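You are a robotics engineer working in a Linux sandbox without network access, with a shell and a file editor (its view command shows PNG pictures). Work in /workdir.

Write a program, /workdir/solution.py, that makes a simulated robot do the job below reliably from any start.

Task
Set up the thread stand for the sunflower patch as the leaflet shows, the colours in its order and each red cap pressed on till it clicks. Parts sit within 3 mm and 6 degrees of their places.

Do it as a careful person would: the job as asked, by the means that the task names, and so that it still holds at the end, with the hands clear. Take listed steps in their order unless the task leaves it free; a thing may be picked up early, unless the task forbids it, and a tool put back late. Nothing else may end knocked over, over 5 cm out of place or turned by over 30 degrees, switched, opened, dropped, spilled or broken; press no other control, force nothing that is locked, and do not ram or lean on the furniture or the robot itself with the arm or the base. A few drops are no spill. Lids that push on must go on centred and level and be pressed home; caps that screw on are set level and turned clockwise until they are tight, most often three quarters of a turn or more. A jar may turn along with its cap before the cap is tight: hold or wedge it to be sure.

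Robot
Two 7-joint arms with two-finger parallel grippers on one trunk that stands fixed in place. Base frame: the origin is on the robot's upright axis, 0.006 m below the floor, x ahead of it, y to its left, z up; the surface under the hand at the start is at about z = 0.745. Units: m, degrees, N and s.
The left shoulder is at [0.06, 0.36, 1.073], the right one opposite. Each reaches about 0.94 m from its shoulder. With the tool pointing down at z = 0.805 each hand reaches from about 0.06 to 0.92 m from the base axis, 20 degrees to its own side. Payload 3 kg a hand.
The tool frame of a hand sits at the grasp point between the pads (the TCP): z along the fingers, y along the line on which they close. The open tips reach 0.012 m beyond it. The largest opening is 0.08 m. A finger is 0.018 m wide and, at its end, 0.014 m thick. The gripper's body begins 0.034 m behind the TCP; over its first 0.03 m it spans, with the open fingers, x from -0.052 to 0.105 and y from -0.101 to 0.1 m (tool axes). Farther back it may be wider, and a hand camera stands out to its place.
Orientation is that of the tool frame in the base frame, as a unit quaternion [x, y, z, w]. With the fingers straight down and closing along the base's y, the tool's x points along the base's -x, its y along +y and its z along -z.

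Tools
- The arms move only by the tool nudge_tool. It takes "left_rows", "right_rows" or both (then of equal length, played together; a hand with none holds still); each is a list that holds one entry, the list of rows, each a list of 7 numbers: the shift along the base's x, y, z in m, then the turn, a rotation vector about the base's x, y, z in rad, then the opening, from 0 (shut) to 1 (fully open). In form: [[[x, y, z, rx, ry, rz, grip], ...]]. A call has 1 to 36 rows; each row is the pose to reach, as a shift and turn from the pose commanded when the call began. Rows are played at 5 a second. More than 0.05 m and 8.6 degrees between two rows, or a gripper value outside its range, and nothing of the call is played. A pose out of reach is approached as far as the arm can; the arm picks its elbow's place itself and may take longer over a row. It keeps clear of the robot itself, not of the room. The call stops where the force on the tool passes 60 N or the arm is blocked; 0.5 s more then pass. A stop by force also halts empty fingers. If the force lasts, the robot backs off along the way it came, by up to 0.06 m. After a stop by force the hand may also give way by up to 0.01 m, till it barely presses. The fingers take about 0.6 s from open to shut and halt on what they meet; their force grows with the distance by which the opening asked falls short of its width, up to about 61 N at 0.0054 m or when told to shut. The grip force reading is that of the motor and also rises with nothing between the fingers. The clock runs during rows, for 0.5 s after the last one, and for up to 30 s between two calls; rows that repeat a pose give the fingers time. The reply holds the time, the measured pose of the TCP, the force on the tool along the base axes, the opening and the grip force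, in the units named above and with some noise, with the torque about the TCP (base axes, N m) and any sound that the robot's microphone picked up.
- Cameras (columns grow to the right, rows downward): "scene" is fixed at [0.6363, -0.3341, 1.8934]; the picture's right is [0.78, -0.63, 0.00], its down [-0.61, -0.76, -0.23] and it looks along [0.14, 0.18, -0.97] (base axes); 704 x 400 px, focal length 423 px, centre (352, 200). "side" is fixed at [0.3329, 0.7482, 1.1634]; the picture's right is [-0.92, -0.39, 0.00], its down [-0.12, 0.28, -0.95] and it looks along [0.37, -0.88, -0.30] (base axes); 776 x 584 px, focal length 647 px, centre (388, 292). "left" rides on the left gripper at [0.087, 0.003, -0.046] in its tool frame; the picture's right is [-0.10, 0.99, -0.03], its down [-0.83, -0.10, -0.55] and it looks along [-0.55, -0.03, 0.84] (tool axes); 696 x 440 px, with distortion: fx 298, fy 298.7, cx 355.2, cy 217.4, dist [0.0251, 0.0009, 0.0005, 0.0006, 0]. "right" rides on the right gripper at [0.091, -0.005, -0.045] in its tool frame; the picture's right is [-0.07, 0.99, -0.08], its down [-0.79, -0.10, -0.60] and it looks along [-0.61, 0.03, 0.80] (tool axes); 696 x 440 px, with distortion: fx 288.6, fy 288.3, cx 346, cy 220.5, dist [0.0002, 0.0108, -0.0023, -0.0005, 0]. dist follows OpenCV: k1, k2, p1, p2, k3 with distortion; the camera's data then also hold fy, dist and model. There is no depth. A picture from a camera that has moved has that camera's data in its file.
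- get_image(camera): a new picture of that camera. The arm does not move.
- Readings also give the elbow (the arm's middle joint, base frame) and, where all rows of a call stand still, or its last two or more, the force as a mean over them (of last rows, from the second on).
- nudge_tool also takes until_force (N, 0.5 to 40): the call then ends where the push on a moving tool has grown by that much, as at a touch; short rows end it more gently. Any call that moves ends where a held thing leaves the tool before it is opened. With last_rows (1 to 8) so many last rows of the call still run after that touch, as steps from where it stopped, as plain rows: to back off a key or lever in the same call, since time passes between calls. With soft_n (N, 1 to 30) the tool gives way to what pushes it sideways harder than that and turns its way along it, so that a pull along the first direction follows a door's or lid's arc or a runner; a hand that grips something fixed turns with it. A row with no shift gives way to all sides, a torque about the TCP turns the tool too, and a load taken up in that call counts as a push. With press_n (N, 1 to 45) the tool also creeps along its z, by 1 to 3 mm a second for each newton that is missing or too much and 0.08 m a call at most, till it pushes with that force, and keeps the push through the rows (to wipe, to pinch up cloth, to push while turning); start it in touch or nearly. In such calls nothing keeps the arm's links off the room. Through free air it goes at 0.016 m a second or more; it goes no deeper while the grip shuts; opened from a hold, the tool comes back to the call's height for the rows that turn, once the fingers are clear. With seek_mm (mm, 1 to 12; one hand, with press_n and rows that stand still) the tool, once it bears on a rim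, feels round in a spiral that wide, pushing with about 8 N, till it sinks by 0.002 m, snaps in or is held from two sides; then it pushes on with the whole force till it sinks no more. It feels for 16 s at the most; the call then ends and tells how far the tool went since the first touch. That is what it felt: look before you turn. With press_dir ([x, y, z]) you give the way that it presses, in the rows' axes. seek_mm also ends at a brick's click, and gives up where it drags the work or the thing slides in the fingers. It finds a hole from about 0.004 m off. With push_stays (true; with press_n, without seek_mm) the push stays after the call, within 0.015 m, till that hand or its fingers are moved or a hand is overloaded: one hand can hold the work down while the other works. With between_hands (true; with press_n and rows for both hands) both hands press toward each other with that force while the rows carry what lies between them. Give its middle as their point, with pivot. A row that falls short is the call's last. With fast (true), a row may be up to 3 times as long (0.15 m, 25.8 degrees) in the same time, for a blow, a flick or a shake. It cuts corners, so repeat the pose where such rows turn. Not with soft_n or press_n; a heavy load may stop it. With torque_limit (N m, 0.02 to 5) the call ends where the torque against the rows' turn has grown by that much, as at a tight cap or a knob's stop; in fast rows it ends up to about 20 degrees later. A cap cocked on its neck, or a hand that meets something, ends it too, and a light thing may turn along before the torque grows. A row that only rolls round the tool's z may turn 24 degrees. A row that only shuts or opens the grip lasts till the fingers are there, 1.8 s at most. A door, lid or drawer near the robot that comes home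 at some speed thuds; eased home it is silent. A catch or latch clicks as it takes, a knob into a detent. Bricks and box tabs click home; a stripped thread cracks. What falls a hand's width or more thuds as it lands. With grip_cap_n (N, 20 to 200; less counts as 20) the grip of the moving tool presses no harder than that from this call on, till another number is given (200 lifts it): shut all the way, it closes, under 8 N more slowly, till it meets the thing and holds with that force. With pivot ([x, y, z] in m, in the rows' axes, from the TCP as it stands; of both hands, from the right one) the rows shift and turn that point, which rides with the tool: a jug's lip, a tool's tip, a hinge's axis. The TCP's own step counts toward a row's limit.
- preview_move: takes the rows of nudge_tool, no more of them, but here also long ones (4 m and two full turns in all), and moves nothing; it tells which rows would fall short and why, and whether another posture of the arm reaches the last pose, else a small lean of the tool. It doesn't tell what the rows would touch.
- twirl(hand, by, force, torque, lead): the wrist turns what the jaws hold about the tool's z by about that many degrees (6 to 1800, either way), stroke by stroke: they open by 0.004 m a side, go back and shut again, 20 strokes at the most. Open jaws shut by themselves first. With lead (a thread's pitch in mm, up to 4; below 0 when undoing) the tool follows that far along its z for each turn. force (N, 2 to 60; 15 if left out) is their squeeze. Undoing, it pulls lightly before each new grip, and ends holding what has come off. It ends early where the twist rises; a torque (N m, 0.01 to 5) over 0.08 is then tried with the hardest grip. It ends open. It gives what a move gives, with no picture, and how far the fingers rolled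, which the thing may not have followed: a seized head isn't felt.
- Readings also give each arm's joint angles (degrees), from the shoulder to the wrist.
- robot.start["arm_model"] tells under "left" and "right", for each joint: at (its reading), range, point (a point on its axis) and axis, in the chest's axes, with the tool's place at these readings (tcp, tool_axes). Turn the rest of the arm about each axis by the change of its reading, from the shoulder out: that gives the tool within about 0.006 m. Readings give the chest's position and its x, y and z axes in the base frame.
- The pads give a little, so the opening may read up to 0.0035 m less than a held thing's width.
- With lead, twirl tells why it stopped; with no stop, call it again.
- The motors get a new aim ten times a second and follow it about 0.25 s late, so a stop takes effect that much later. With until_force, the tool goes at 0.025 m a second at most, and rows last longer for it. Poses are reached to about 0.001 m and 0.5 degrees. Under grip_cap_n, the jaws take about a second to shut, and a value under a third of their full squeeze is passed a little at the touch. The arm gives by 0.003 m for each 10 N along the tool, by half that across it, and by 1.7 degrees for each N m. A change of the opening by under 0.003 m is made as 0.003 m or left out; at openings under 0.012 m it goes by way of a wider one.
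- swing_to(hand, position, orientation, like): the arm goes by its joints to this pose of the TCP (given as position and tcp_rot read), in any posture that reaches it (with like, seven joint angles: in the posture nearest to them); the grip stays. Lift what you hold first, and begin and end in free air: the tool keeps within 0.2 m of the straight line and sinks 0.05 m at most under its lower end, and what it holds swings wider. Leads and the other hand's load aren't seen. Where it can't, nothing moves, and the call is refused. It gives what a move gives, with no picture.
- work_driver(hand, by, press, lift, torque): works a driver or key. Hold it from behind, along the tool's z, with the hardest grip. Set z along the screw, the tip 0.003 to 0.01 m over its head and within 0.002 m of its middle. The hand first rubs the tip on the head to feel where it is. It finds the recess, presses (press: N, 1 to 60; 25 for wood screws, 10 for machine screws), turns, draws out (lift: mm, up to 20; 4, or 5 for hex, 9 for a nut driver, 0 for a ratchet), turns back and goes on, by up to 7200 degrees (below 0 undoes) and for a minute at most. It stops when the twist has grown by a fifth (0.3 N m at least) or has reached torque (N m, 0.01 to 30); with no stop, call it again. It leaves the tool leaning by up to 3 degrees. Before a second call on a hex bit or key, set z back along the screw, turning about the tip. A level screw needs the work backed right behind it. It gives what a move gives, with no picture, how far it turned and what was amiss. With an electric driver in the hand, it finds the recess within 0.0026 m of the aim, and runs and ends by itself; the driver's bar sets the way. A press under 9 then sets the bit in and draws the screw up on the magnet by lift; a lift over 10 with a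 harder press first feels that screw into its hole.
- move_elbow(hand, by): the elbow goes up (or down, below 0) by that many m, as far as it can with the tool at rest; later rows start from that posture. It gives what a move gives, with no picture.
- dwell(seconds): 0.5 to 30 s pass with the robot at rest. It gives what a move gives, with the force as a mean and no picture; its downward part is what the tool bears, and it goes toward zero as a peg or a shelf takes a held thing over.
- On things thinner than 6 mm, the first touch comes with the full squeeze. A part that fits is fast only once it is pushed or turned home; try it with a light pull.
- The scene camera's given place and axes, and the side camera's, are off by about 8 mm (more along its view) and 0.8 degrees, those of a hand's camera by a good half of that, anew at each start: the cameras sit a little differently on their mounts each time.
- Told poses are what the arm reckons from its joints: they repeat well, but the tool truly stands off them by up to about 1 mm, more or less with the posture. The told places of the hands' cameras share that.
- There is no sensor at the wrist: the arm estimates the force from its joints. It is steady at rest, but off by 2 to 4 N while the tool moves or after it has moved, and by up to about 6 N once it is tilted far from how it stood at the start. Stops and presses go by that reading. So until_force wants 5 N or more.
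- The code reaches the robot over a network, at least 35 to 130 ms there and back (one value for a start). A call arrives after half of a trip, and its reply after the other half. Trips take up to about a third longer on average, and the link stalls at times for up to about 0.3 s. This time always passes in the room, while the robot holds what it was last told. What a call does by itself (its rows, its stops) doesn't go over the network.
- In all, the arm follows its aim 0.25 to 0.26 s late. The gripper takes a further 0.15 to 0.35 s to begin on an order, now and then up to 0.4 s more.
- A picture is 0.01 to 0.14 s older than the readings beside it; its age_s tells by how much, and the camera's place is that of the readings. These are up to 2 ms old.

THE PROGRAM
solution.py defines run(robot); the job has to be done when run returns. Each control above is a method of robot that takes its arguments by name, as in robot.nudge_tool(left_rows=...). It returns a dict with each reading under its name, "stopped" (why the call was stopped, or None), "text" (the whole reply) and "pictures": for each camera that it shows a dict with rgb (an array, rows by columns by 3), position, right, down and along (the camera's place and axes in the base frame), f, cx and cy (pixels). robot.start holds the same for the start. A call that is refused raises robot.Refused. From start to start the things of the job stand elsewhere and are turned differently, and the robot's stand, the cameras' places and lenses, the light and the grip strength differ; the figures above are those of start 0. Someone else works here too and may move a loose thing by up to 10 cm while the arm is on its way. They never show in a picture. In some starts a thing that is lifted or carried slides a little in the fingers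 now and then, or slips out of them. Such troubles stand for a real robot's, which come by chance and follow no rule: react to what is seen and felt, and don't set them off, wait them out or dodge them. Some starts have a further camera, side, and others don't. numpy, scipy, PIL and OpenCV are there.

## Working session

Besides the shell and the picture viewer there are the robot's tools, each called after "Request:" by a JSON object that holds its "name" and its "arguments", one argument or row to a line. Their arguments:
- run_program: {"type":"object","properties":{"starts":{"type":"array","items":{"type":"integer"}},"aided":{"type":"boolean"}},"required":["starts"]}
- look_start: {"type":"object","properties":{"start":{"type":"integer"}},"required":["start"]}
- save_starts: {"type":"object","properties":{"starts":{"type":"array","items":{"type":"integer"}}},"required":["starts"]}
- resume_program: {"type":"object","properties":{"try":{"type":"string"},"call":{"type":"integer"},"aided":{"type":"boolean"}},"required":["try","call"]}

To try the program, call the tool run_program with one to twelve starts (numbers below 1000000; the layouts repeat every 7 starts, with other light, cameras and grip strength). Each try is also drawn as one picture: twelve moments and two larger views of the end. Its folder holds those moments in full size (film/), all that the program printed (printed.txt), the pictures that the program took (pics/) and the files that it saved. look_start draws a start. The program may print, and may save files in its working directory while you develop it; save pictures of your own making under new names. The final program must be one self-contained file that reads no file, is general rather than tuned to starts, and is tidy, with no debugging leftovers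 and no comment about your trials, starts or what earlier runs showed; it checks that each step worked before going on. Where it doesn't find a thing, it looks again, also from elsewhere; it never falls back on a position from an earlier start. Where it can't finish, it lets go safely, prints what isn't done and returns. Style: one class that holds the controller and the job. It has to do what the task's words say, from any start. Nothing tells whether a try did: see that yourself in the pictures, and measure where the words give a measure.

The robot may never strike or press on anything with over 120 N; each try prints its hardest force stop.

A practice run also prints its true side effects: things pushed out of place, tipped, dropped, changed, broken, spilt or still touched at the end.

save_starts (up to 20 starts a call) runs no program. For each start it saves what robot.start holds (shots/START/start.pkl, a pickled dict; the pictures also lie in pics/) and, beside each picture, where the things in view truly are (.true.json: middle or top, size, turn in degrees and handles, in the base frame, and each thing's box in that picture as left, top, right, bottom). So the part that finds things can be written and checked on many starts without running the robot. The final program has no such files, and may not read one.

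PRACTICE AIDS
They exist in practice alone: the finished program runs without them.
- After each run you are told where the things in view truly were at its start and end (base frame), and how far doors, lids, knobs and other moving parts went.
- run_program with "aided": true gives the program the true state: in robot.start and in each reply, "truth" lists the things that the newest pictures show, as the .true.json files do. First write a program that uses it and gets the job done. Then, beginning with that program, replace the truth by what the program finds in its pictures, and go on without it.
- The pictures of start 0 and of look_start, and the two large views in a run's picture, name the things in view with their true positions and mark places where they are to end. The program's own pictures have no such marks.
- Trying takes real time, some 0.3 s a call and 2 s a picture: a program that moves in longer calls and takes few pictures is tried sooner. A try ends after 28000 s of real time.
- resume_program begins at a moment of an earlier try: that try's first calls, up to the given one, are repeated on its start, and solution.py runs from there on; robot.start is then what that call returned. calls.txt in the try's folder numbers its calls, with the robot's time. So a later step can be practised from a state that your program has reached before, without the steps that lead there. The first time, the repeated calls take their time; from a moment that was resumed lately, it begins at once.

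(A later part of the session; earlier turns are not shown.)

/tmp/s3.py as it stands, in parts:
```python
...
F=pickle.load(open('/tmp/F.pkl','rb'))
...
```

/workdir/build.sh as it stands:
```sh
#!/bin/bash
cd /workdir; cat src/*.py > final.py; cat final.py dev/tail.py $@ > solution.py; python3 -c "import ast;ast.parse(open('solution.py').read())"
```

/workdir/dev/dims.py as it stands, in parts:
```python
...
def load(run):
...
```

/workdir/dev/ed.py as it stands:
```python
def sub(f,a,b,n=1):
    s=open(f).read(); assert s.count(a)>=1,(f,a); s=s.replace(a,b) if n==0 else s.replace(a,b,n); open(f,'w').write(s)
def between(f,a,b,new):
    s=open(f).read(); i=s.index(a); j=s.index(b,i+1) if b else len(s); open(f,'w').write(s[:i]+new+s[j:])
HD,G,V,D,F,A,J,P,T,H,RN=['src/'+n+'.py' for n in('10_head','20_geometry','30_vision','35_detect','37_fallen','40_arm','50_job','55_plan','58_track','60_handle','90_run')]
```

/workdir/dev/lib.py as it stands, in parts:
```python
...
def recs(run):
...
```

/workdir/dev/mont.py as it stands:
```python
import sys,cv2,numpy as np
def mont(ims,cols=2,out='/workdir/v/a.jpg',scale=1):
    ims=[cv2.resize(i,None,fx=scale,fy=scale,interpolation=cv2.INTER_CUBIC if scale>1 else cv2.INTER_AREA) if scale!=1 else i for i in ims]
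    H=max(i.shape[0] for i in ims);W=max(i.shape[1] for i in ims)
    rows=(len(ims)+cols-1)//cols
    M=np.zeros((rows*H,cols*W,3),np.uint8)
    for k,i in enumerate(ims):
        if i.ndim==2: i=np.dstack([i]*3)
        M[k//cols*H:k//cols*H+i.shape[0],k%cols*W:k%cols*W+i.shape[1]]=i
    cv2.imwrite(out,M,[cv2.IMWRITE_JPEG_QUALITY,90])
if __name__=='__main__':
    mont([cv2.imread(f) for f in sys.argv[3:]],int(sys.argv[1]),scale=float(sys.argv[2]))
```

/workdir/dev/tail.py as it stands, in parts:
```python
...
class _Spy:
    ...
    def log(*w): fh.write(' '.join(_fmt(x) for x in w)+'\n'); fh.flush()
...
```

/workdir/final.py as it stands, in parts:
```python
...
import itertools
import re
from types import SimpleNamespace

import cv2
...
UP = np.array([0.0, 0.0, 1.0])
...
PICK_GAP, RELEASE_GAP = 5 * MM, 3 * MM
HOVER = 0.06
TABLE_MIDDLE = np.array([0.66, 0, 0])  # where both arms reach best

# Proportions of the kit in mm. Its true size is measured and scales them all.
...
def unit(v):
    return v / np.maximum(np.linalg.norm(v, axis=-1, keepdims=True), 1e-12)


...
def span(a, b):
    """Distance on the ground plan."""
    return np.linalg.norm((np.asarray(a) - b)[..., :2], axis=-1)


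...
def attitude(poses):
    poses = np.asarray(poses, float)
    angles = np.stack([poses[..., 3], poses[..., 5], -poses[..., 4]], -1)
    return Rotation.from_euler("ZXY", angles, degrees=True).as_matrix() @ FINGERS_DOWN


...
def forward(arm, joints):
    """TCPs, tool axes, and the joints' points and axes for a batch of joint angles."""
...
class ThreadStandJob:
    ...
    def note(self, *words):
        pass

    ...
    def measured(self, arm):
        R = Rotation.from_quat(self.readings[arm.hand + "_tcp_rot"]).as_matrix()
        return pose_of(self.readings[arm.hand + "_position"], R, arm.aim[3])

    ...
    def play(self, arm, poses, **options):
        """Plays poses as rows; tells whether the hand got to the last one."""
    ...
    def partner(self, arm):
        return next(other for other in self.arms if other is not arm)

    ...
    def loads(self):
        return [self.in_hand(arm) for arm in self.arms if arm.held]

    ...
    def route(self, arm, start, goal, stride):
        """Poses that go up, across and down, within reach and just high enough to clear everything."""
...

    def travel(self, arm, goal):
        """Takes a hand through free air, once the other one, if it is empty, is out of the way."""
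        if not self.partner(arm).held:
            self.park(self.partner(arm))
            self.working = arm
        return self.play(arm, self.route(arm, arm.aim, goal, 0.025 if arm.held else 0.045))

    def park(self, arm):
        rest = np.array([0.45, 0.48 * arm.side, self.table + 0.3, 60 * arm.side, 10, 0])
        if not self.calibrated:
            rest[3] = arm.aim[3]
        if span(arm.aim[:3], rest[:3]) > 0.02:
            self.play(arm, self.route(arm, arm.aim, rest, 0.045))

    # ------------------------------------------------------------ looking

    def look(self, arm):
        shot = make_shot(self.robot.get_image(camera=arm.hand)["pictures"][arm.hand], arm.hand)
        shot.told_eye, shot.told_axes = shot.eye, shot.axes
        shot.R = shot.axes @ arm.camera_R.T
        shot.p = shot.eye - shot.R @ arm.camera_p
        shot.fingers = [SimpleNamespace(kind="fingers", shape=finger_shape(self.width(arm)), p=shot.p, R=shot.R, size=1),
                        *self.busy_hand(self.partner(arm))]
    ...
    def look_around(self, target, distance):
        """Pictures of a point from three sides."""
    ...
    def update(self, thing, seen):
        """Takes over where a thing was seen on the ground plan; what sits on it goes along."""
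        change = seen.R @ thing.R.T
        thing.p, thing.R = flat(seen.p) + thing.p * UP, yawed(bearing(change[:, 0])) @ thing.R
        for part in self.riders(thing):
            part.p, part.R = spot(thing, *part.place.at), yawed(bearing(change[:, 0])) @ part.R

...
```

```bash
cd /workdir && cat src/30_vision.py src/35_detect.py; cat dev/lib.py dev/odd.py dev/show.sh
```

```text
# ---------------------------------------------------------------- measuring in pictures

def make_shot(picture, hand=None):
    """A picture with its camera. 'fingers' lists what of the robot is in the way."""
    axes = Rotation.from_matrix(np.stack([picture[k] for k in ("right", "down", "along")], 1)).as_matrix()
    return SimpleNamespace(
        rgb=cv2.GaussianBlur(np.asarray(picture["rgb"], np.float32), (0, 0), 0.8), hand=hand,
        eye=np.array(picture["position"], float), axes=axes, dist=picture.get("dist", np.zeros(5)),
        focal=np.array([picture["f"], picture.get("fy", picture["f"])]),
        centre=np.array([picture["cx"], picture["cy"]]) - 0.5, fingers=[], slack=7 * MM)


def distort(shot, xy):
    k1, k2, p1, p2, k3 = shot.dist
    x, y = np.moveaxis(np.clip(xy, -3, 3), -1, 0)
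    r2 = np.minimum(x * x + y * y, 3.5)
    gain = 1 + r2 * (k1 + r2 * (k2 + r2 * k3))
    return np.stack([x * gain + 2 * p1 * x * y + p2 * (r2 + 2 * x * x),
                     y * gain + 2 * p2 * x * y + p1 * (r2 + 2 * y * y)], -1)


def project(shot, points):
    seen = (points - shot.eye) @ shot.axes
    return distort(shot, seen[..., :2] / np.maximum(seen[..., 2:], 1e-4)) * shot.focal + shot.centre


def rays(shot, pixels):
    goal = (pixels - shot.centre) / shot.focal
    xy = goal
    for _ in range(8):
        xy = xy + 0.85 * (goal - distort(shot, xy))
    return np.concatenate([xy, np.ones_like(xy[..., :1])], -1) @ shot.axes.T


def at_height(shot, pixels, z):
    ray = rays(shot, pixels)
    return shot.eye + ray * (z - shot.eye[2]) / np.minimum(ray[..., 2:], -1e-3)


def in_frame(shot, pixels, border=3):
    return ((pixels >= border) & (pixels <= np.array(shot.rgb.shape[1::-1]) - 1 - border)).all(-1)


def sample(image, pixels):
    grid = np.asarray(pixels, np.float32)
    values = cv2.remap(image, grid.reshape(len(grid), -1, 2), None, cv2.INTER_LINEAR, borderMode=cv2.BORDER_REPLICATE)
    return values.reshape(grid.shape[:-1] + image.shape[2:])


def in_sight(shot, points, others=()):
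    return (in_frame(shot, project(shot, points)) & ~hidden(shot.eye, points, shot.fingers, shot.slack)
            & ~hidden(shot.eye, points, others, 1.5 * MM))


def visible_outline(shot, thing, others):
    """The part of a thing's outline that a picture shows, with its pixels and their outward normals."""
    columns = outline(thing, shot.eye)
    own = ~hidden(shot.eye, columns[0], [thing], -0.3 * MM)
    shown = own & in_sight(shot, columns[0], others)
    points, tangent, outward, tone, weight = (column[shown] for column in columns)
    pixels = project(shot, points)
    normal = unit(project(shot, points + 1e-4 * tangent) - pixels)[:, ::-1] * [1, -1]
    normal *= np.sign(((project(shot, points + 1e-4 * outward) - pixels) * normal).sum(1))[:, None]
    return SimpleNamespace(shot=shot, points=points, pixels=pixels, normal=normal, tone=tone, weight=weight,
                           share=shown.sum() / max(own.sum(), 1))


def contrast(step, tone):
    """How well colour steps (inside less outside; points first, colours last) agree with the tones."""
    shape = (len(tone),) + (1,) * (step.ndim - 2)
    return np.where((tone == ANY).reshape(shape), 0.6 * np.linalg.norm(step, axis=-1),
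                    (step * TONES[tone].reshape(shape + (3,))).sum(-1))


def slide(shots, thing, others, reach, axes=((1, 0, 0), (0, 1, 0))):
    """The thing shifted along one or two axes, by up to reach, to where its outline has the best 'score'."""
    edges = [e for e in (visible_outline(shot, thing, others) for shot in shots) if len(e.points) >= 12]
    if not edges:
        return altered(thing, score=0.0)
    pixel_sizes = [np.linalg.norm(e.points.mean(0) - e.shot.eye) / e.shot.focal[0] for e in edges]
    step = max(1.3 * min(pixel_sizes), reach / (18 if len(axes) > 1 else 80))
    ticks = np.arange(-int(reach / step), int(reach / step) + 1) * step
    shifts = np.array(list(itertools.product(ticks, repeat=len(axes)))) @ axes
    score = 0
    for edge, pixel_size in zip(edges, pixel_sizes):
        keep = slice(None, None, 1 + len(edge.points) // 150)
        pixels, rgb = project(edge.shot, edge.points[keep, None] + shifts), edge.shot.rgb
        across = edge.normal[keep, None] * max(step / pixel_size, 1.3)
        strength = contrast(sample(rgb, pixels - across) - sample(rgb, pixels + across), edge.tone[keep])
        score += (strength / (abs(strength) + 20)).sum(0) / (len(pixels) + 10) / len(shots)
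    return altered(thing, p=thing.p + shifts[score.argmax()], score=score.max())


def find_edges(shot, thing, others, reach):
    """For each outline point: how many pixels outward the picture's edge lies, and how clear it is."""
    edge = visible_outline(shot, thing, others)
    if len(edge.points) < 6:
        return None
    ticks = np.arange(-reach - 1.5, reach + 1.51, 0.5)
    line = edge.pixels[:, None] + ticks[:, None] * edge.normal[:, None]
    along = edge.normal[:, None, ::-1] * [1, -1]
    profile = sum(sample(shot.rgb, line + t * along) for t in (-1, 0, 1)) / 3
    strength = contrast(profile[:, :-4] - profile[:, 4:], edge.tone)
    before, here, after, ticks = strength[:, :-2], strength[:, 1:-1], strength[:, 2:], ticks[3:-3]
    merit = np.where((here >= before) & (here > after), np.maximum(here, 0), 0) * np.exp(-0.7 * (ticks / reach) ** 2)
    best = np.arange(len(merit)), merit.argmax(1)
    bend = np.minimum(before[best] - 2 * here[best] + after[best], -1e-6)
    edge.offset = ticks[best[1]] + np.clip(0.25 * (before[best] - after[best]) / bend, -0.25, 0.25)
    edge.clear = np.where(merit[best] > 0, np.clip((here[best] - 2.5) / 10, 0, 1), 0)
    edge.slope = np.stack([((project(shot, edge.points + 1e-4 * axis) - edge.pixels) * edge.normal).sum(1) / 1e-4
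                           for axis in np.eye(3)], 1)
    return edge


def robust_solve(jacobian, offset, weight, stiffness, drift, width):
    """The step that explains most offsets, with a prior that pulls the drift so far back to zero."""
    step = np.zeros(jacobian.shape[1])
    for scale in np.geomspace(max(width, 0.5), max(width / 6, 0.4), 6):
        w = weight / (1 + ((offset - jacobian @ step) / scale) ** 2) ** 2
        step = np.linalg.solve(jacobian.T @ (jacobian * w[:, None]) + np.diag(stiffness),
                               jacobian.T @ (w * offset) - stiffness * drift)
    return step


def fit(shots, thing, others, freedom, reaches=(5, 3, 2), pivot=None, frame=None):
    """The thing fitted to the pictures' edges.

    It tells which 'share' of its outline is in sight, the 'support' that this finds, and the 'evidence' of both.
    freedom: expected shift (mm) along and turn (degrees) about the frame's axes, and change of size (%).
    """
    frame = np.eye(3) if frame is None else frame
    pivot = thing.p if pivot is None else pivot
    sigma = np.concatenate([np.multiply(freedom[:3], MM), np.radians(freedom[3:6]), [freedom[6] / 100]])
    drift = np.zeros(7)
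    thing = altered(thing, support=0.0, share=0.0, evidence=0.0)
    for reach in reaches:
        edges = [e for e in (find_edges(shot, thing, others, reach) for shot in shots) if e]
        if not edges:
            break
        slope, points, offset, clear, weight = (np.concatenate([getattr(e, name) for e in edges])
                                                for name in ("slope", "points", "offset", "clear", "weight"))
        arm = points - pivot
        jacobian = np.hstack([slope @ frame, np.cross(arm, slope) @ frame, (arm * slope).sum(1)[:, None]])
        step = robust_solve(jacobian, offset, clear * weight, (sigma + 1e-8) ** -2, drift, reach)
        drift += step
        R = turn(frame @ step[3:6])
        found = (abs(offset - jacobian @ step) < 1.0) * np.minimum(3 * clear, 1)
        thing = altered(thing, p=pivot + frame @ step[:3] + R @ (thing.p - pivot) * (1 + step[6]), R=R @ thing.R,
                        size=thing.size * (1 + step[6]), support=np.average(found, weights=weight),
                        share=max(e.share for e in edges))
        thing.evidence = (thing.support - CHANCE_SUPPORT) * sum(e.share for e in edges) / len(shots)
        pivot = pivot + frame @ step[:3]
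    return thing


# ---------------------------------------------------------------- finding things

def blobs(shot, tone, left_out=0):
    """Contours of the patches of a tone outside a mask, over a range of thresholds."""
    red, green, blue = np.moveaxis(shot.rgb, 2, 0)
    grey = (red + green + blue) / 3
    measure, levels = {
        LIGHT: (grey, range(70, 250, 12)),
        DARK: (-grey, range(-150, -20, 12)),
        RED: ((red - green) / (red + green + 20), (0.18, 0.28, 0.4)),
        WOOD: ((red - blue) / (red + blue + 20), (0.2, 0.27, 0.34, 0.42)),
    }[tone]
    for level in levels:
        mask = cv2.morphologyEx(np.uint8((measure > level) & (left_out == 0)), cv2.MORPH_OPEN, np.ones((3, 3)))
        contours, nesting = cv2.findContours(mask, cv2.RETR_CCOMP, cv2.CHAIN_APPROX_SIMPLE)
        for i, contour in enumerate(contours):
            if nesting[0, i, 3] < 0 and 40 < cv2.contourArea(contour) < 0.6 * mask.size:
                yield contour[:, 0].astype(np.float32)


def bar_guesses(shot, table, size):
    """Where a picture has two dark dots with the bar's four eyes between them."""
    grey = shot.rgb.mean(2) + 10
    depth = 1 - grey / cv2.morphologyEx(grey, cv2.MORPH_CLOSE, np.ones((21, 21)))
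    dots = []
    for level in (0.25, 0.45):
        for contour in cv2.findContours((depth > level).astype(np.uint8), cv2.RETR_LIST, cv2.CHAIN_APPROX_NONE)[0]:
            if 5 < len(contour) < 80:
                rim = at_height(shot, contour[:, 0], table + KIT.bar_h * MM * size)
                radii = span(rim, rim.mean(0)) / MM
                if radii.min() > 0.8 and radii.max() < 7.5:
                    dots.append(flat(rim.mean(0)) + table * UP)
    eyes = 0.5 + (np.arange(4)[:, None] - 1.5 + [0, -0.25, 0.25, 0.5]) * KIT.eye_pitch / (2 * KIT.socket_x)
    found = []
    for a, b in itertools.combinations(dots, 2):
        scale = span(a, b) / (2 * KIT.socket_x * MM)
        if abs(scale / size - 1) < 0.07 and all(span((a + b) / 2, t.p) > 6 * MM for t in found):
            shade = sample(grey, project(shot, a + eyes[..., None] * (b - a) + KIT.bar_h * MM * size * UP))
            if (shade[:, 0] < 0.92 * shade[:, 1:].min(1)).sum() >= 3 and shade[:, 1:].std() < 0.15 * shade.mean():
                found.append(make("bar", (a + b) / 2, yawed(bearing(b - a)), scale))
    return found


def guesses(shot, kind, table, size):
    """Where patches in a picture have about the size and form of an upright thing."""
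    if kind == "bar":
        return bar_guesses(shot, table, size)
    tone, length, width, z, fill = {
        "stand": (LIGHT, KIT.plate_x, KIT.plate_y, KIT.plate_h, (0.75, 1)),
        "reel": (LIGHT, KIT.reel_r, KIT.reel_r, KIT.reel_h, (0.68, 0.88)),
        "seat": (DARK, KIT.seat_r, KIT.seat_r, KIT.seat_h / 2, (0.68, 0.88)),
        "cap": (RED, KIT.cap_r, KIT.cap_r, KIT.cap_h / 2, (0.66, 0.92)),
        "block": (WOOD, KIT.block_x, KIT.block_y, KIT.block_h / 2, (0.6, 1)),
    }[kind]
    wanted = 2 * size * np.array([length, width])
    spare = 34 if kind == "block" else 14
    found = []
    for contour in blobs(shot, tone):
        plan = (at_height(shot, contour, table + z * MM * size)[:, :2] / MM).astype(np.float32)
        centre, sides, angle = cv2.minAreaRect(plan)
        if sides[0] < sides[1]:
            sides, angle = sides[::-1], angle + 90
        if ((sides > 0.88 * wanted - 4) & (sides < 1.08 * wanted + spare)).all():
            p = np.array([centre[0] * MM, centre[1] * MM, table])
            if fill[0] < cv2.contourArea(plan) / np.prod(sides) <= fill[1] and all(span(p, t.p) > 6 * MM for t in found):
                found += [make(kind, p, yawed(angle + flip), size) for flip in ((0, 180) if kind == "stand" else (0,))]
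    return found


def freedom_on_table(kind):
    return 8, 8, 0.3, 0, 0, 4 * (kind in ("stand", "bar", "block")), 0


def remeasure(shot, thing, others):
    """A thing as a picture shows it at or very near a given place, and whether it is 'there' at all."""
    turns = thing.kind in ("stand", "bar", "block") or 10 < lean(thing) < 170
    seen = fit([shot], slide([shot], thing, others, 3 * MM), others, (3, 3, 0.7, 0.1, 0.1, 2 * turns, 0), (4, 3, 2))
    return altered(seen, there=seen.support > (0.35 if thing.kind == "mast" else 0.55))


def pushed_aside(shots, thing, others):
    """A large thing, which may be partly covered, where its outline fits best around its last place."""
    guessed = [slide(shots, altered(thing, R=yawed(angle) @ thing.R), others, 0.11) for angle in range(-24, 25, 3)]
    fitted = [fit(shots, slide(shots, guess, others, 8 * MM), others, freedom_on_table(thing.kind), (8, 5, 3))
              for guess in [thing] + sorted(guessed, key=lambda guess: -guess.score)[:4]]
    return max(fitted, key=lambda seen: seen.evidence)


def attested(shots, thing, others):
    """Whether pictures, each of which may be a little off, show a thing at a given place."""
    views = [remeasure(shot, thing, others) for shot in shots]
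    evidence, share = np.mean([(view.evidence, view.share) for view in views], 0)
    return share > 0.1 and evidence > max(share, 0.3) * (0.25 if thing.kind in RODS else 0.35)


def detect(shots, kind, table, size, others=()):
    """The things of a kind that stand on the table, best first: seen very clearly, or in several pictures."""
    groups = []
    for shot in shots:
        for guess in guesses(shot, kind, table, size):
            seen = fit([shot], slide([shot], guess, others, 8 * MM), others, freedom_on_table(kind))
            if seen.support > 0.55 and seen.share > 0.5:
                group = next((g for g in groups if span(g[0][1].p, seen.p) < 0.02), None)
                if group is None:
                    groups.append(group := [])
                group.append((id(shot), seen))
    ranked = []
    for group in groups:
        by_shot = dict(sorted(group, key=lambda entry: entry[1].support))
        if len(by_shot) > 1 or any(t.support > 0.85 and t.share > 0.75 for t in by_shot.values()):
            ranked.append((sum(t.support for t in by_shot.values()), max(by_shot.values(), key=lambda t: t.support)))
    return [altered(thing, size=size) for _, thing in sorted(ranked, key=lambda entry: -entry[0])]


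def table_height(shots, near):
    """The height at which the pictures, laid on a level plane, agree best."""
    plan = np.stack(np.meshgrid(np.arange(0.5, 0.95, 0.004), np.arange(-0.55, 0.55, 0.004), [0]), -1)[:, :, 0]
    heights = near + np.arange(-0.06, 0.07, 0.004)
    agreement = []
    for z in heights:
        layers = []
        for shot in shots:
            pixels = project(shot, plan + z * UP)
            layer = np.log(sample(shot.rgb, pixels) + 20)
            layer -= cv2.GaussianBlur(layer, (0, 0), 3)
            layers.append(np.clip(layer, -0.15, 0.15) * in_frame(shot, pixels)[..., None])
        agreement.append((np.sum(layers, 0) ** 2).sum() - np.square(layers).sum())
    return heights[np.argmax(agreement)] - KIT.seat_h * MM


def remount(shot, mount_error):
    """Sets a hand picture's camera to its told place, corrected by the mount's shift and turn."""
    shot.eye = shot.told_eye + shot.R @ mount_error[:3]
    shot.axes = turn(shot.R @ mount_error[3:]) @ shot.told_axes


def adjust(shots, things, mount_errors):
    """Refines the cameras' mounts, the things' places, their size and the table's height, all at once."""
    first_thing = 14
    first_shot = first_thing + 3 * len(things)
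    sigma = np.concatenate([([5 * MM] * 3 + [0.01] * 3) * 2, [0.03, 0.05], [0.03, 0.03, 0.1] * len(things),
                            [0.3 * MM] * 3 * len(shots)])
    drift = np.zeros(len(sigma))
    for rough in (True, True, False, False):
        rows, offsets, weights = [], [], []
        for (i, shot), (j, thing) in itertools.product(enumerate(shots), enumerate(things)):
            others = [t for t in things if t is not thing]
            seen = thing
            if rough:
                seen = fit([shot], slide([shot], thing, others, 0.015), others, freedom_on_table(thing.kind))
            edge = find_edges(shot, seen, others, 3 if rough else 2)
            if edge and edge.share > 0.4 and seen.support > 0.4:
                row = np.zeros((len(edge.points), len(sigma)))
                k = 6 * list(SIDE).index(shot.hand)
                row[:, k:k + 3] = -edge.slope @ shot.R
                row[:, k + 3:k + 6] = -np.cross(edge.points - shot.eye, edge.slope) @ shot.R
                row[:, 12] = edge.slope[:, 2]
                row[:, 13] = ((edge.points - seen.p) * edge.slope).sum(1)
                k = first_thing + 3 * j
                row[:, k:k + 2] = edge.slope[:, :2]
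                row[:, k + 2] = np.cross(edge.points - seen.p, edge.slope)[:, 2]
                row[:, first_shot + 3 * i:first_shot + 3 * i + 3] = -edge.slope
                rows.append(row)
                offsets.append(edge.offset + edge.slope @ (seen.p - thing.p)
                               + row[:, k + 2] * np.radians(bearing((seen.R @ thing.R.T)[:, 0])))
                weights.append(edge.clear * edge.weight)
        step = robust_solve(np.vstack(rows), np.concatenate(offsets), np.concatenate(weights), sigma ** -2, drift,
                            18 if rough else 2)
        drift[:first_shot] += step[:first_shot]
        for hand, change in zip(SIDE, step[:12].reshape(2, 6)):
            mount_errors[hand] += change
        for shot in shots:
            remount(shot, mount_errors[shot.hand])
        for thing, (x, y, yaw) in zip(things, step[first_thing:first_shot].reshape(-1, 3)):
            thing.p, thing.R = thing.p + [x, y, step[12]], turn(yaw * UP) @ thing.R
            thing.size *= 1 + step[13]


def colour_gaps(shares):
    """How far colours (shares of white) lie from each thread colour. Glare adds grey, which doesn't count."""
    tint = np.asarray(shares)[..., None, :] @ [[1, 0], [-0.5, 0.866], [-0.5, -0.866]]
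    hue, chroma = np.transpose(list(THREADS.values()))
    return (wrap(bearing(tint) - hue) / 35) ** 2 + np.log((np.linalg.norm(tint, axis=-1) + 0.005) / chroma) ** 2


def thread_shares(shots, reel, others):
    """The colour of a reel's thread as shares of its white flange, or None if no picture shows it."""
    ring = np.array([yawed(angle)[:, 0] for angle in range(0, 360, 15)])
    wall = np.array([spot(reel, *(out[:2] * KIT.thread_r), z) for z in (15, 25, 35, 45) for out in ring])
    top = np.array([spot(reel, *(out[:2] * 12), KIT.reel_h) for out in ring])
    shares = []
    for shot in shots:
        facing = (unit(shot.eye - wall) * np.tile(ring @ reel.R.T, (4, 1))).sum(1) > 0.25
        shown, top_shown = facing & in_sight(shot, wall, others), in_sight(shot, top, others)
        if shown.any() and top_shown.any():
            white = np.median(sample(shot.rgb, project(shot, top[top_shown])), 0)
            shares += list(sample(shot.rgb, project(shot, wall[shown])) / white)
    return np.median(shares, 0) if len(shares) >= 8 else None


def leaflet_guesses(shot, table):
    """Leaflets that would stand on a long straight edge of a large light patch."""
    for contour in blobs(shot, LIGHT):
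        if cv2.contourArea(contour) < 5000:
            continue
        corners = at_height(shot, cv2.approxPolyDP(contour, 3, True)[:, 0], table)
        for a, b in zip(corners, np.roll(corners, -1, 0)):
            size = span(a, b) / (KIT.leaflet_w * MM)
            if 0.8 < size < 1.2 and a[1] - b[1] > 0.15:
                slope = turn([np.radians(KIT.leaflet_slope), 0, 0])
                yield make("leaflet", (a + b) / 2, yawed(bearing(b - a)) @ slope, size)


def read_order(shot, leaflet, others):
    """The colours that a picture of the leaflet shows from left to right, and their misfit."""
    page = np.array([KIT.leaflet_w, KIT.leaflet_h])
    middles = (np.array(list(DRAWN_REELS.values()))[:, None] + np.arange(4)[:, None] * DRAWN_STEP - [0.5, 0]) * page
    patch = np.array(list(itertools.product((-2, 0, 2), (-2, 0, 2))))

    def on_page(xy):
        return leaflet.p + xy @ leaflet.R[:, :2].T * MM * leaflet.size

    shown = in_sight(shot, on_page(middles.reshape(-1, 2)), others).reshape(-1, 4).all(1)
    if not shown.any():
        return None, np.inf
    middles = middles[shown]
    white = np.percentile(sample(shot.rgb, project(shot, on_page(middles[:, :, None] + 16 * patch))), 70, axis=(1, 2))
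    readings = []
    for shift in itertools.product(range(-6, 7, 2), repeat=2):
        colours = sample(shot.rgb, project(shot, on_page(middles[:, :, None] + patch + shift)))
        gaps = colour_gaps(np.median(colours, 2) / white[:, None]).mean(0)
        places, threads = linear_sum_assignment(gaps)
        readings.append(([list(THREADS)[i] for i in threads], gaps[places, threads].max()))
    return min(readings, key=lambda reading: reading[1])


def find_leaflet(shots, table, others, hints=()):
    """The leaflet whose drawings read best in any of the pictures, with its 'order' and 'misfit'."""
    found = []
    for shot in shots:
        tried = []
        for guess in [*hints, *leaflet_guesses(shot, table)]:
            if all(span(guess.p, p) > 4 * MM for p in tried):
                tried.append(guess.p)
                leaflet = fit([shot], guess, others, (20, 20, 1, 0.5, 0.5, 3, 3), (10, 6, 3, 2))
                leaflet.order, leaflet.misfit = read_order(shot, leaflet, others)
                if leaflet.support > 0.5 and leaflet.misfit < 0.7:
                    found.append(leaflet)
    return min(found, key=lambda t: t.misfit, default=None)


import glob,pickle,sys,json,time
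sys.path.insert(0,'/workdir/dev')
from mont import mont
for _f in sorted(glob.glob('/workdir/src/*.py')): pass
exec(compile(''.join(open(f).read() for f in sorted(glob.glob('/workdir/src/*.py'))),'/workdir/final.py','exec'))
np.set_printoptions(suppress=True,linewidth=200,precision=4)
def draw(shot,things,scale=2,others=None,crop=None,fingers=False):
    im=cv2.resize(np.clip(shot.rgb[:,:,::-1],0,255).astype(np.uint8),None,fx=scale,fy=scale,interpolation=cv2.INTER_CUBIC)
    for t in things:
        e=visible_outline(shot,t,[o for o in (things if others is None else others) if o is not t])
        for u in e.pixels: cv2.circle(im,tuple(np.round(((u+.5)*scale-.5)*16).astype(int)),12,(255,0,255) if t.kind!='cap' else (0,255,0),-1,cv2.LINE_AA,4)
    if fingers:
        for f in shot.fingers:
            f=altered(f,shape=[altered(s,tone=0) for s in f.shape])
            for u in project(shot,outline(f,shot.eye)[0]): cv2.circle(im,tuple(np.round((u+.5)*scale-.5).astype(int)),1,(0,255,255),-1)
    if crop is not None:
        c,w=crop; u=((project(shot,np.array(c))+.5)*scale).astype(int); w=int(w*scale)
        im=cv2.getRectSubPix(im,(2*w,2*w),(float(u[0]),float(u[1])))
    return im
def recs(run):
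    if not run.startswith('/'): run=sorted(glob.glob('/workdir/runs/'+run))[-1]
    R=[pickle.loads(b) for b in pickle.load(open(run+'/recs.pkl','rb'))]
    F=sorted([f for f in glob.glob(run+'/pics/*.png') if not f.split('/')[-1].startswith('000_') and ('left' in f or 'right' in f)],key=lambda f:int(f.split('/')[-1].split('_')[0]))
    if len(F)!=len(R): print('pics',len(F),'recs',len(R)); F=F[len(F)-len(R):]
    out=[]
    for r,f in zip(R,F):
        r['shot'].rgb=cv2.GaussianBlur(cv2.imread(f)[:,:,::-1].astype(np.float32),(0,0),0.8); r['file']=f
        out.append(SimpleNamespace(**r,**r['state']))
    return out
def truth(n):
    out={}
    for f in glob.glob(f'/workdir/shots/{n}/pics/*.true.json'):
        for o in json.load(open(f))['things']: out[o['name'],tuple(o['centre'])]=o
    return list(out.values())
# only the unusual events of runs
import sys,re,numpy as np
def nums(l): return [float(x) for x in re.findall(r'-?\d+\.?\d*(?:e-?\d+)?',l)]
for d in sys.argv[1:]:
    out=[];n=0;plan=''
    for l in open(d+'/log.txt'):
        l=l.rstrip()
        if l.startswith('  #'):
            n=l.split()[0]
            m=re.search(r'q\[[-0-9, ]*\] (.*)$',l); t=m.group(1).strip() if m else ''
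            if 'REFUSED' in l: out.append(l[:160])
            elif t and 'it sank and' not in t and 'force on the tool changed' not in t and t!="['heard: snap']": out.append(n+' '+t[:70]+('..'+t[-40:] if len(t)>110 else t[70:]))
            elif 'heard' in t and 'snap' not in t: out.append(n+' '+t[-30:])
            continue
        l=re.sub(r'^\[\d+\] ','',l); w=l.split(); k=w[0] if w else ''; v=nums(l)
        f=lambda a:','.join('%.0f'%x for x in a)
        if k=='hold':
            if np.linalg.norm(v[:3])>1.6 or np.linalg.norm(v[3:6])>1.5 or v[-2]<0.05: out.append(f'{n} hold {w[1]} d{f(v[:3])} r{f(v[3:6])} s{v[-3]:.2f}>{v[-2]:.2f}')
        elif k=='measure':
            if np.linalg.norm(v[:3])>2.6 or v[-2]<0.5 and v[-1]>0.5: out.append(f'{n} meas {w[1]} d{f(v[:3])} s{v[-2]:.2f}/{v[-1]:.1f}')
        elif k=='down':
            if v[0]>4: out.append(f'{n} miss {v[0]:.0f}/{v[1]:.0f}')
        elif k=='placed':
            if np.linalg.norm(v[:3])>4.8 or v[-2]<0.5: out.append(f'{n} placed {w[1]} d{f(v[:3])} s{v[-2]:.2f}/{v[-1]:.1f}')
        elif k=='gripped':
            if not .8<v[0]/v[1]<1.07: out.append(f'{n} grip {w[1]} {v[0]:.0f}')
        elif k=='pressed':
            if 'False' in l: out.append(n+' NOCLICK')
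        elif k=='plan':
            if 'STOP' in l or v[1]>3: out.append(f'{n} plan {w[1]} {w[3][0]} c{v[1]:.1f} h{v[5]:.0f} p{v[6]:.0f}'+' STOP'*('STOP' in l))
        elif k in('stock','own','above','table','reel','leaflet','calibrated','candidate','cpu','File','Traceback') or l.startswith(' '): pass
        else: out.append(n+' '+re.sub(r' +',' ',re.sub(r'(\.\d\d\d)\d+',r'\1',l))[:110])
    print('==',d.split('/')[-1],' | '.join(out if len(out)<45 else out[:32]+['...']+out[-10:]))
#!/bin/bash
# show.sh RUN lo hi [width]
awk -v lo=$2 -v hi=$3 '/^  #/{n=substr($1,2)+0} n>=lo && n<=hi' runs/$1/log.txt | sed 's/  */ /g; s/t=[0-9.]* //; s/nudge //' | cut -c1-${4:-200}
```

```bash
cd /workdir && cat > dev/elb.py <<'E'
import sys,re; sys.path.insert(0,'dev')
from lib import *
def logq(d):
    out=[]
    for l in open(d+'/log.txt'):
        m=re.match(r'  #(\d+) (\w+) ([lr]) .*-> \[(.*?)\] F.* q\[(.*?)\] (.*)',l)
        if m and m.group(5): out.append((int(m.group(1)),m.group(3),np.array(eval(m.group(4))),np.array(eval(m.group(5))),m.group(6)))
    return out
if __name__=='__main__':
  for d in sys.argv[1:]:
    st=pickle.loads(pickle.load(open(d+'/recs.pkl','rb'))[0])['state']; arms={a.hand[0]:a for a in st['arms']}
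    L=logq(d); s=''
    for h in 'lr':
        Q=np.array([q for n,hh,p,q,t in L if hh==h]); N=[n for n,hh,p,q,t in L if hh==h]
        _,_,pts,_=forward(arms[h],np.radians(Q)); z=pts[:,3,2]
        s+=f' {h}: minz {z.min():.2f}@{N[z.argmin()]} q1 {abs(Q[:,0]).max()} q3 {abs(Q[:,2]).max()} q5 {abs(Q[:,4]).max()} n<1.2:{(z<1.2).sum()}/{len(z)}'
    print(d[5:],s)
E
python3 dev/elb.py runs/015_* runs/014_*
```

```text
015_start25  l: minz 1.07@26 q1 31 q3 37 q5 66 n<1.2:22/59 r: minz 1.15@215 q1 39 q3 33 q5 74 n<1.2:20/136
015_start27  l: minz 1.02@78 q1 41 q3 85 q5 97 n<1.2:31/82 r: minz 1.13@203 q1 38 q3 26 q5 93 n<1.2:17/126
015_start28  l: minz 1.10@90 q1 36 q3 25 q5 57 n<1.2:47/72 r: minz 1.12@33 q1 50 q3 38 q5 79 n<1.2:47/167
015_start30  l: minz 1.11@26 q1 148 q3 132 q5 87 n<1.2:12/44 r: minz 1.05@135 q1 164 q3 143 q5 133 n<1.2:23/74
015_start31  l: minz 1.04@43 q1 63 q3 32 q5 62 n<1.2:25/44 r: minz 1.12@86 q1 43 q3 26 q5 85 n<1.2:25/159
015_start32  l: minz 1.08@26 q1 39 q3 27 q5 46 n<1.2:25/66 r: minz 1.15@203 q1 27 q3 25 q5 81 n<1.2:22/120
015_start33  l: minz 1.13@100 q1 56 q3 45 q5 67 n<1.2:12/37 r: minz 1.08@119 q1 31 q3 28 q5 91 n<1.2:18/154
015_start34  l: minz 1.00@107 q1 113 q3 130 q5 82 n<1.2:40/139 r: minz 1.13@395 q1 133 q3 125 q5 101 n<1.2:18/139
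015_start35  l: minz 1.10@108 q1 39 q3 27 q5 60 n<1.2:23/54 r: minz 1.12@241 q1 36 q3 33 q5 87 n<1.2:46/153
015_start36  l: minz 1.05@173 q1 44 q3 46 q5 87 n<1.2:24/154 r: minz 1.14@265 q1 38 q3 20 q5 65 n<1.2:39/63
015_start37  l: minz 1.02@130 q1 40 q3 41 q5 71 n<1.2:33/65 r: minz 1.13@234 q1 84 q3 89 q5 76 n<1.2:25/137
015_start38  l: minz 1.05@38 q1 45 q3 28 q5 53 n<1.2:22/43 r: minz 1.11@266 q1 27 q3 27 q5 87 n<1.2:22/158
014_start20  l: minz 1.02@86 q1 38 q3 40 q5 98 n<1.2:31/76 r: minz 1.13@192 q1 52 q3 41 q5 80 n<1.2:12/118
014_start21  l: minz 1.10@100 q1 62 q3 55 q5 68 n<1.2:25/53 r: minz 1.11@35 q1 44 q3 40 q5 82 n<1.2:35/140
014_start22  l: minz 1.06@194 q1 39 q3 44 q5 88 n<1.2:25/157 r: minz 1.13@281 q1 34 q3 23 q5 54 n<1.2:38/64
014_start23  l: minz 1.02@126 q1 41 q3 42 q5 77 n<1.2:34/67 r: minz 1.14@149 q1 49 q3 39 q5 62 n<1.2:20/127
014_start24  l: minz 1.05@38 q1 47 q3 24 q5 50 n<1.2:21/43 r: minz 1.15@255 q1 61 q3 46 q5 57 n<1.2:21/148
014_start25  l: minz 1.06@38 q1 41 q3 41 q5 65 n<1.2:27/67 r: minz 1.15@207 q1 34 q3 40 q5 79 n<1.2:16/120
014_start26  l: minz 1.02@27 q1 51 q3 36 q5 81 n<1.2:29/60 r: minz 1.10@129 q1 50 q3 42 q5 75 n<1.2:13/145
014_start27  l: minz 1.02@78 q1 163 q3 148 q5 98 n<1.2:35/103 r: minz 1.13@188 q1 53 q3 59 q5 91 n<1.2:34/136
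014_start28  l: minz 1.10@104 q1 48 q3 43 q5 60 n<1.2:30/53 r: minz 1.10@296 q1 111 q3 116 q5 127 n<1.2:62/190
014_start29  l: minz 1.05@168 q1 39 q3 36 q5 78 n<1.2:23/147 r: minz 1.14@253 q1 60 q3 50 q5 60 n<1.2:40/58
014_start30  l: minz 1.04@114 q1 61 q3 51 q5 60 n<1.2:34/65 r: minz 1.10@316 q1 129 q3 121 q5 57 n<1.2:37/165
014_start31  l: minz 1.13@121 q1 150 q3 122 q5 78 n<1.2:14/70 r: minz 1.11@102 q1 153 q3 164 q5 94 n<1.2:88/259
```

```bash
cd /workdir && cat > dev/elb2.py <<'E'
import sys,re; sys.path.insert(0,'dev')
from elb import *
def swivel(arm,Q):
    _,_,pts,ax=forward(arm,np.radians(Q)); s,e,w=pts[:,1],pts[:,3],pts[:,5]
    a=unit(w-s); up=unit(UP-a*a[:,2:]); 
    return np.degrees(np.arctan2(((e-s)*np.cross(a,up)).sum(1),((e-s)*up).sum(1)))
if __name__=='__main__':
 for d in sys.argv[1:]:
    d,*r=d.split(':')
    st=pickle.loads(pickle.load(open(d+'/recs.pkl','rb'))[0])['state']; arms={a.hand[0]:a for a in st['arms']}
    L=logq(d); s=''
    if r:
        for n,h,p,q,t in L:
            if h==r[0] and int(r[1])<=n<=int(r[2]): print(n,p.round(2),q,'%.0f'%swivel(arms[h],q[None])[0],t[:50])
        continue
    for h in 'lr':
        Q=np.array([q for n,hh,p,q,t in L if hh==h]); N=[n for n,hh,p,q,t in L if hh==h]
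        z=swivel(arms[h],Q)
        s+=f' {h}: {z.min():.0f}@{N[z.argmin()]}..{z.max():.0f}@{N[z.argmax()]}'
    print(d[5:],s)
E
python3 dev/elb2.py runs/015_* runs/014_*; python3 dev/elb2.py runs/015_start30:r:25:150
```

```text
015_start25  l: -30@36..4@132 r: -22@71..17@83
015_start27  l: -33@88..47@267 r: -16@63..20@165
015_start28  l: -20@86..7@78 r: -27@274..22@326
015_start30  l: -48@188..41@166 r: -47@101..94@135
015_start31  l: -29@43..25@26 r: -14@176..19@63
015_start32  l: -23@120..2@98 r: -10@63..18@144
015_start33  l: -26@24..19@96 r: -9@153..20@254
015_start34  l: -40@105..137@107 r: -23@78..70@443
015_start35  l: -15@24..12@92 r: -12@66..24@275
015_start36  l: -35@285..15@261 r: -12@63..9@71
015_start37  l: -35@89..1@36 r: -42@274..49@276
015_start38  l: -24@93..1@100 r: -166@266..19@54
014_start20  l: -34@96..12@212 r: -22@72..25@262
014_start21  l: -42@247..30@245 r: -25@73..21@32
014_start22  l: -28@192..12@236 r: -11@63..13@15
014_start23  l: -37@81..6@247 r: -23@178..22@264
014_start24  l: -20@99..2@2 r: -27@66..23@90
014_start25  l: -36@117..12@124 r: -14@63..22@243
014_start26  l: -30@26..10@261 r: -23@183..24@278
014_start27  l: -34@88..71@320 r: -46@329..52@337
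014_start28  l: -27@269..15@267 r: -19@51..52@338
014_start29  l: -19@274..9@268 r: -26@207..32@257
014_start30  l: -34@253..21@251 r: -41@316..48@322
014_start31  l: -54@461..54@459 r: -52@298..59@227
30 [ 0.45 -0.48  1.04] [  -2  -26  -13  152  -17   47 -123] 6  
35 [ 0.79 -0.11  0.93] [ 16  42   1  80  12  47 -50] 1  
37 [ 0.45 -0.48  1.04] [  -3  -26  -11  151  -16   47 -123] 5  
41 [ 0.69 -0.33  0.81] [ 13  33 -14 118 -56   8 -91] -8  
43 [ 0.69 -0.33  0.75] [ 17  43 -20 113 -60   2 -83] -14  
44 [ 0.69 -0.33  0.75] [ 17  43 -20 113 -60   2 -83] -14  
45 [ 0.69 -0.34  0.77] [ 16  40 -18 115 -59   4 -85] -12  
46 [ 0.83 -0.01  0.88] [  13   58   17   67  -38   32 -141] 14  
48 [ 0.83 -0.01  0.88] [  13   58   17   67  -38   32 -141] 14  
49 [ 0.82 -0.01  0.83] [  14   63   15   64  -39   29 -140] 13  
50 [ 0.82 -0.01  0.83] [  14   63   16   64  -39   29 -140] 14  
51 [ 0.82 -0.01  0.88] [  12   58   18   67  -37   32 -141] 15  
53 [ 0.59 -0.38  0.82] [ 23  24 -26 134 -60  14 -64] -10  
55 [ 0.59 -0.38  0.75] [ 26  36 -29 129 -66   8 -54] -17  
56 [ 0.59 -0.38  0.75] [ 25  35 -28 129 -65   8 -55] -16  
57 [ 0.59 -0.38  0.78] [ 24  31 -27 131 -63  10 -59] -14  
58 [ 0.79 -0.06  0.88] [  13   46   10   86  -34   22 -140] 7  
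60 [ 0.79 -0.06  0.88] [  13   47   10   86  -35   22 -140] 7  
61 [ 0.79 -0.06  0.83] [  14   51    8   84  -36   19 -137] 6  
62 [ 0.79 -0.06  0.83] [  14   51    8   84  -36   19 -137] 6  
63 [ 0.79 -0.06  0.88] [  13   46   11   87  -35   22 -139] 8  
65 [ 0.71 -0.07  0.95] [   9   28   12  111  -42    7 -141] 6  
67 [ 0.76 -0.1   0.95] [ 24  41  -5  74   3  64 -21] -3  
69 [ 0.74 -0.02  0.95] [ 39  50 -21  62  17  70  79] -16  
71 [ 0.84 -0.24  0.95] [  9  50 -13  65  49  66  80] -10  
73 [ 0.84 -0.22  0.95] [ 13  57  -6  46   6  75 -31] -5  
75 [ 0.8  -0.08  0.93] [ 39  58 -29  54  10  68  79] -24  
77 [ 0.6  -0.19  0.96] [ 35  17 -21 111  16  65  25] -6  
79 [ 0.57 -0.22  0.95] [ 32   6 -17 130   2  44 -26] -2  
81 [ 0.56 -0.13  0.95] [ 42   9 -17 126   3  45  82] -3  
83 [ 0.45 -0.48  1.04] [  35  -37  -48  149  -42   59 -104] 30  
97 [ 0.8  -0.46  0.95] [  18   36  -26  104   18    9 -176] -15  
99 [ 0.8  -0.58  0.93] [  6  52 -39  71  49  64 -81] -30  
101 [ 0.83 -0.46  0.95] [ 19  63 -55  56  48  80  35] -47  
103 [ 0.6  -0.52  0.96] [ 41  36 -66 108  32  75 -19] -33  
105 [ 0.57 -0.55  0.95] [ 43  18 -64 126  22  47 -75] -16  
107 [ 0.56 -0.46  0.95] [ 72  33 -86 131  42  54  18] -34  
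109 [ 0.45 -0.48  1.04] [ 126   32 -141  151   17   47 -149] -22  
123 [ 0.65 -0.44  0.81] [ 128  -40 -136  121  -94   34  -75] 27  
125 [ 0.65 -0.44  0.76] [ 130  -48 -139  116 -104   36  -69] 30  
126 [ 0.65 -0.44  0.76] [ 130  -48 -139  117 -104   36  -69] 30  
127 [ 0.65 -0.44  0.78] [ 128  -46 -137  118 -101   36  -71] 30  
128 [ 0.79 -0.06  0.88] [ 161  -66 -121   82  -85   46 -123] 52  
130 [ 0.79 -0.06  0.88] [ 161  -66 -121   82  -85   46 -123] 52  
131 [ 0.79 -0.06  0.83] [ 161  -72 -120   80  -91   45 -121] 56  
132 [ 0.79 -0.06  0.83] [ 161  -72 -120   80  -91   45 -121] 56  
133 [ 0.79 -0.06  0.88] [ 159  -68 -117   82  -88   49 -123] 56  
135 [ 0.8  -0.05  0.87] [ 163  -95  -89   77 -133   88  -90] 94  ['right hand out of reach, approached as far as t
137 [ 0.71 -0.07  0.95] [ 138  -82  -92  108 -112   62 -125] 82  
139 [ 0.76 -0.1   0.95] [158 -82 -87  69 -84  95   8] 87  
141 [ 0.75 -0.06  0.95] [163 -80 -90  65 -81  93  57] 84  ['right hand out of reach, approached as far as t
143 [ 0.84 -0.24  0.95] [ 142  -80 -100   66  -46   64  118] 76  
145 [ 0.84 -0.22  0.95] [163 -82 -89  43 -85  95 -11] 88  
147 [ 0.84 -0.19  0.95] [164 -82 -89  46 -85  93   4] 88  ['right hand out of reach, approached as far as t
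149 [ 0.6  -0.19  0.96] [132 -79 -85 103 -65 100  57] 83  
```

```bash
cd /workdir && cat dev/resume.py && cat > /tmp/e.py <<'E'
import sys; sys.path.insert(0,'dev')
from ed import *
between(J,'    def travel(self, arm, goal):','    # ------------------------------------------------------------ looking','''    def twist(self, arm):
        """How far the upper arm is rolled. The arm picks its elbow's place itself, and that drifts."""
        return abs(self.readings[arm.hand + "_joint angles"][2])

    def change_posture(self, arm, control, **arguments):
        with suppress(self.robot.Refused):
            self.readings.update(control(hand=arm.hand, **arguments))
            arm.aim, arm.free_moves = self.measured(arm), 0

    def travel(self, arm, goal):
        """Takes a hand through free air, elbow up, once the other one, if it is empty, is out of the way."""
        if not self.partner(arm).held:
            self.park(self.partner(arm))
            self.working = arm
        if self.twist(arm) > 35:
            self.change_posture(arm, self.robot.move_elbow, by=0.3)
        if self.twist(arm) > 60 and not arm.held:
            self.park(arm)
        return self.play(arm, self.route(arm, arm.aim, goal, 0.025 if arm.held else 0.045))

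    def park(self, arm):
        rest = np.array([0.45, 0.48 * arm.side, self.table + 0.3, 60 * arm.side, 10, 0])
        if not self.calibrated:
            rest[3] = arm.aim[3]
        if span(arm.aim[:3], rest[:3]) > 0.02:
            self.play(arm, self.route(arm, arm.aim, rest, 0.045))
        if self.twist(arm) > 40:
            self.change_posture(arm, self.robot.swing_to, position=rest[:3].tolist(), like=PARKED_JOINTS,
                                orientation=Rotation.from_matrix(attitude(rest)).as_quat().tolist())

''')
sub(HD,'import re\n','import re\nfrom contextlib import suppress\n')
sub(HD,'HOVER = 0.06\n','HOVER = 0.06\nPARKED_JOINTS = [-10, -26, 0, 150, -10, 48, -125]\n')
E
python3 /tmp/e.py; cat > /tmp/x.py <<'E'
def _experiment(job):
    l,r=job.arms
    job.note(job.robot.move_elbow(hand='right',by=0.3)['text'])
    job.readings.update(job.robot.dwell(seconds=0.5)); r.aim=job.measured(r)
    for t in [(0.6,-0.5),(0.6,-0.17),(0.87,-0.5),(0.6,0.17),(0.6,0.5),(0.87,0.5),(0.6,-0.5)]:
        job.look_around(np.array([*t,job.table]),0.3)
E
python3 dev/resume.py 015_start30 149 /tmp/x.py
```

```text
# resume.py RUN N [extra.py]: builds solution.py with the job's state as of the last picture up to call N
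import sys,pickle,subprocess,glob
from types import SimpleNamespace
N=int(sys.argv[2]); B=[b for b in pickle.load(open(f'/workdir/runs/{sys.argv[1]}/recs.pkl','rb')) if pickle.loads(b)['n']<=N]
print('state of call',pickle.loads(B[-1])['n'])
open('/tmp/state.py','w').write(f'\n_N={N}\n_STATE={B[-1]!r}\n')
subprocess.run(['/workdir/build.sh','/tmp/state.py']+sys.argv[3:])
state of call 148
```

Request:
{"name": "resume_program", "arguments": {
  "try": "015_start30",
  "call": 149
}}

```text
start 30: the program ran to its end; ended at 610 s after 54 calls; force stops 0; side effects: none; picture: runs/016_start30/film.png
truly, at the start (base frame, m): thread stand base middle [0.782, -0.092, 0.787], turned -131.0 degrees; reel seat middle [0.56, -0.301, 0.743], turned -121.0 degrees; green embroidery reel middle [0.735, 0.116, 0.768], turned -63.0 degrees; reel seat middle [0.585, -0.384, 0.743], turned -112.0 degrees; brown embroidery reel middle [0.784, 0.249, 0.768], turned -90.0 degrees; reel seat middle [0.687, -0.334, 0.743], turned -87.0 degrees; blue embroidery reel middle [0.879, 0.091, 0.768], turned -92.0 degrees; reel seat middle [0.651, -0.442, 0.743], turned -101.0 degrees; yellow embroidery reel middle [0.924, 0.198, 0.768], turned -88.0 degrees; guide mast middle [0.848, -0.41, 0.822], turned 52.0 degrees; guide mast middle [0.847, -0.47, 0.822], turned 9.0 degrees; thread guide bar middle [0.624, -0.133, 0.744], turned -122.0 degrees; reel cap middle [0.839, -0.294, 0.744], turned -53.0 degrees; reel cap middle [0.76, -0.267, 0.744], turned -75.0 degrees; reel cap middle [0.634, -0.308, 0.744], turned -99.0 degrees; reel cap middle [0.715, -0.491, 0.744], turned -54.0 degrees
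truly, at the end (base frame, m): thread stand base middle [0.782, -0.091, 0.787], turned -131.0 degrees; reel seat middle [0.815, -0.057, 0.761], turned -178.0 degrees; green embroidery reel middle [0.735, 0.116, 0.768], turned -63.0 degrees; reel seat middle [0.785, -0.055, 0.77], turned -47.0 degrees; brown embroidery reel middle [0.784, 0.249, 0.768], turned -90.0 degrees; reel seat middle [0.824, -0.011, 0.761], turned -46.0 degrees; blue embroidery reel middle [0.879, 0.091, 0.768], turned -92.0 degrees; reel seat middle [0.785, -0.055, 0.781], turned -52.0 degrees; yellow embroidery reel middle [0.924, 0.198, 0.768], turned -88.0 degrees; guide mast middle [0.848, -0.41, 0.822], turned 52.0 degrees; guide mast middle [0.847, -0.47, 0.822], turned 9.0 degrees; thread guide bar middle [0.624, -0.133, 0.744], turned -122.0 degrees; reel cap middle [0.839, -0.294, 0.744], turned -53.0 degrees; reel cap middle [0.76, -0.267, 0.744], turned -75.0 degrees; reel cap middle [0.634, -0.308, 0.744], turned -99.0 degrees; reel cap middle [0.715, -0.491, 0.744], turned -54.0 degrees
```

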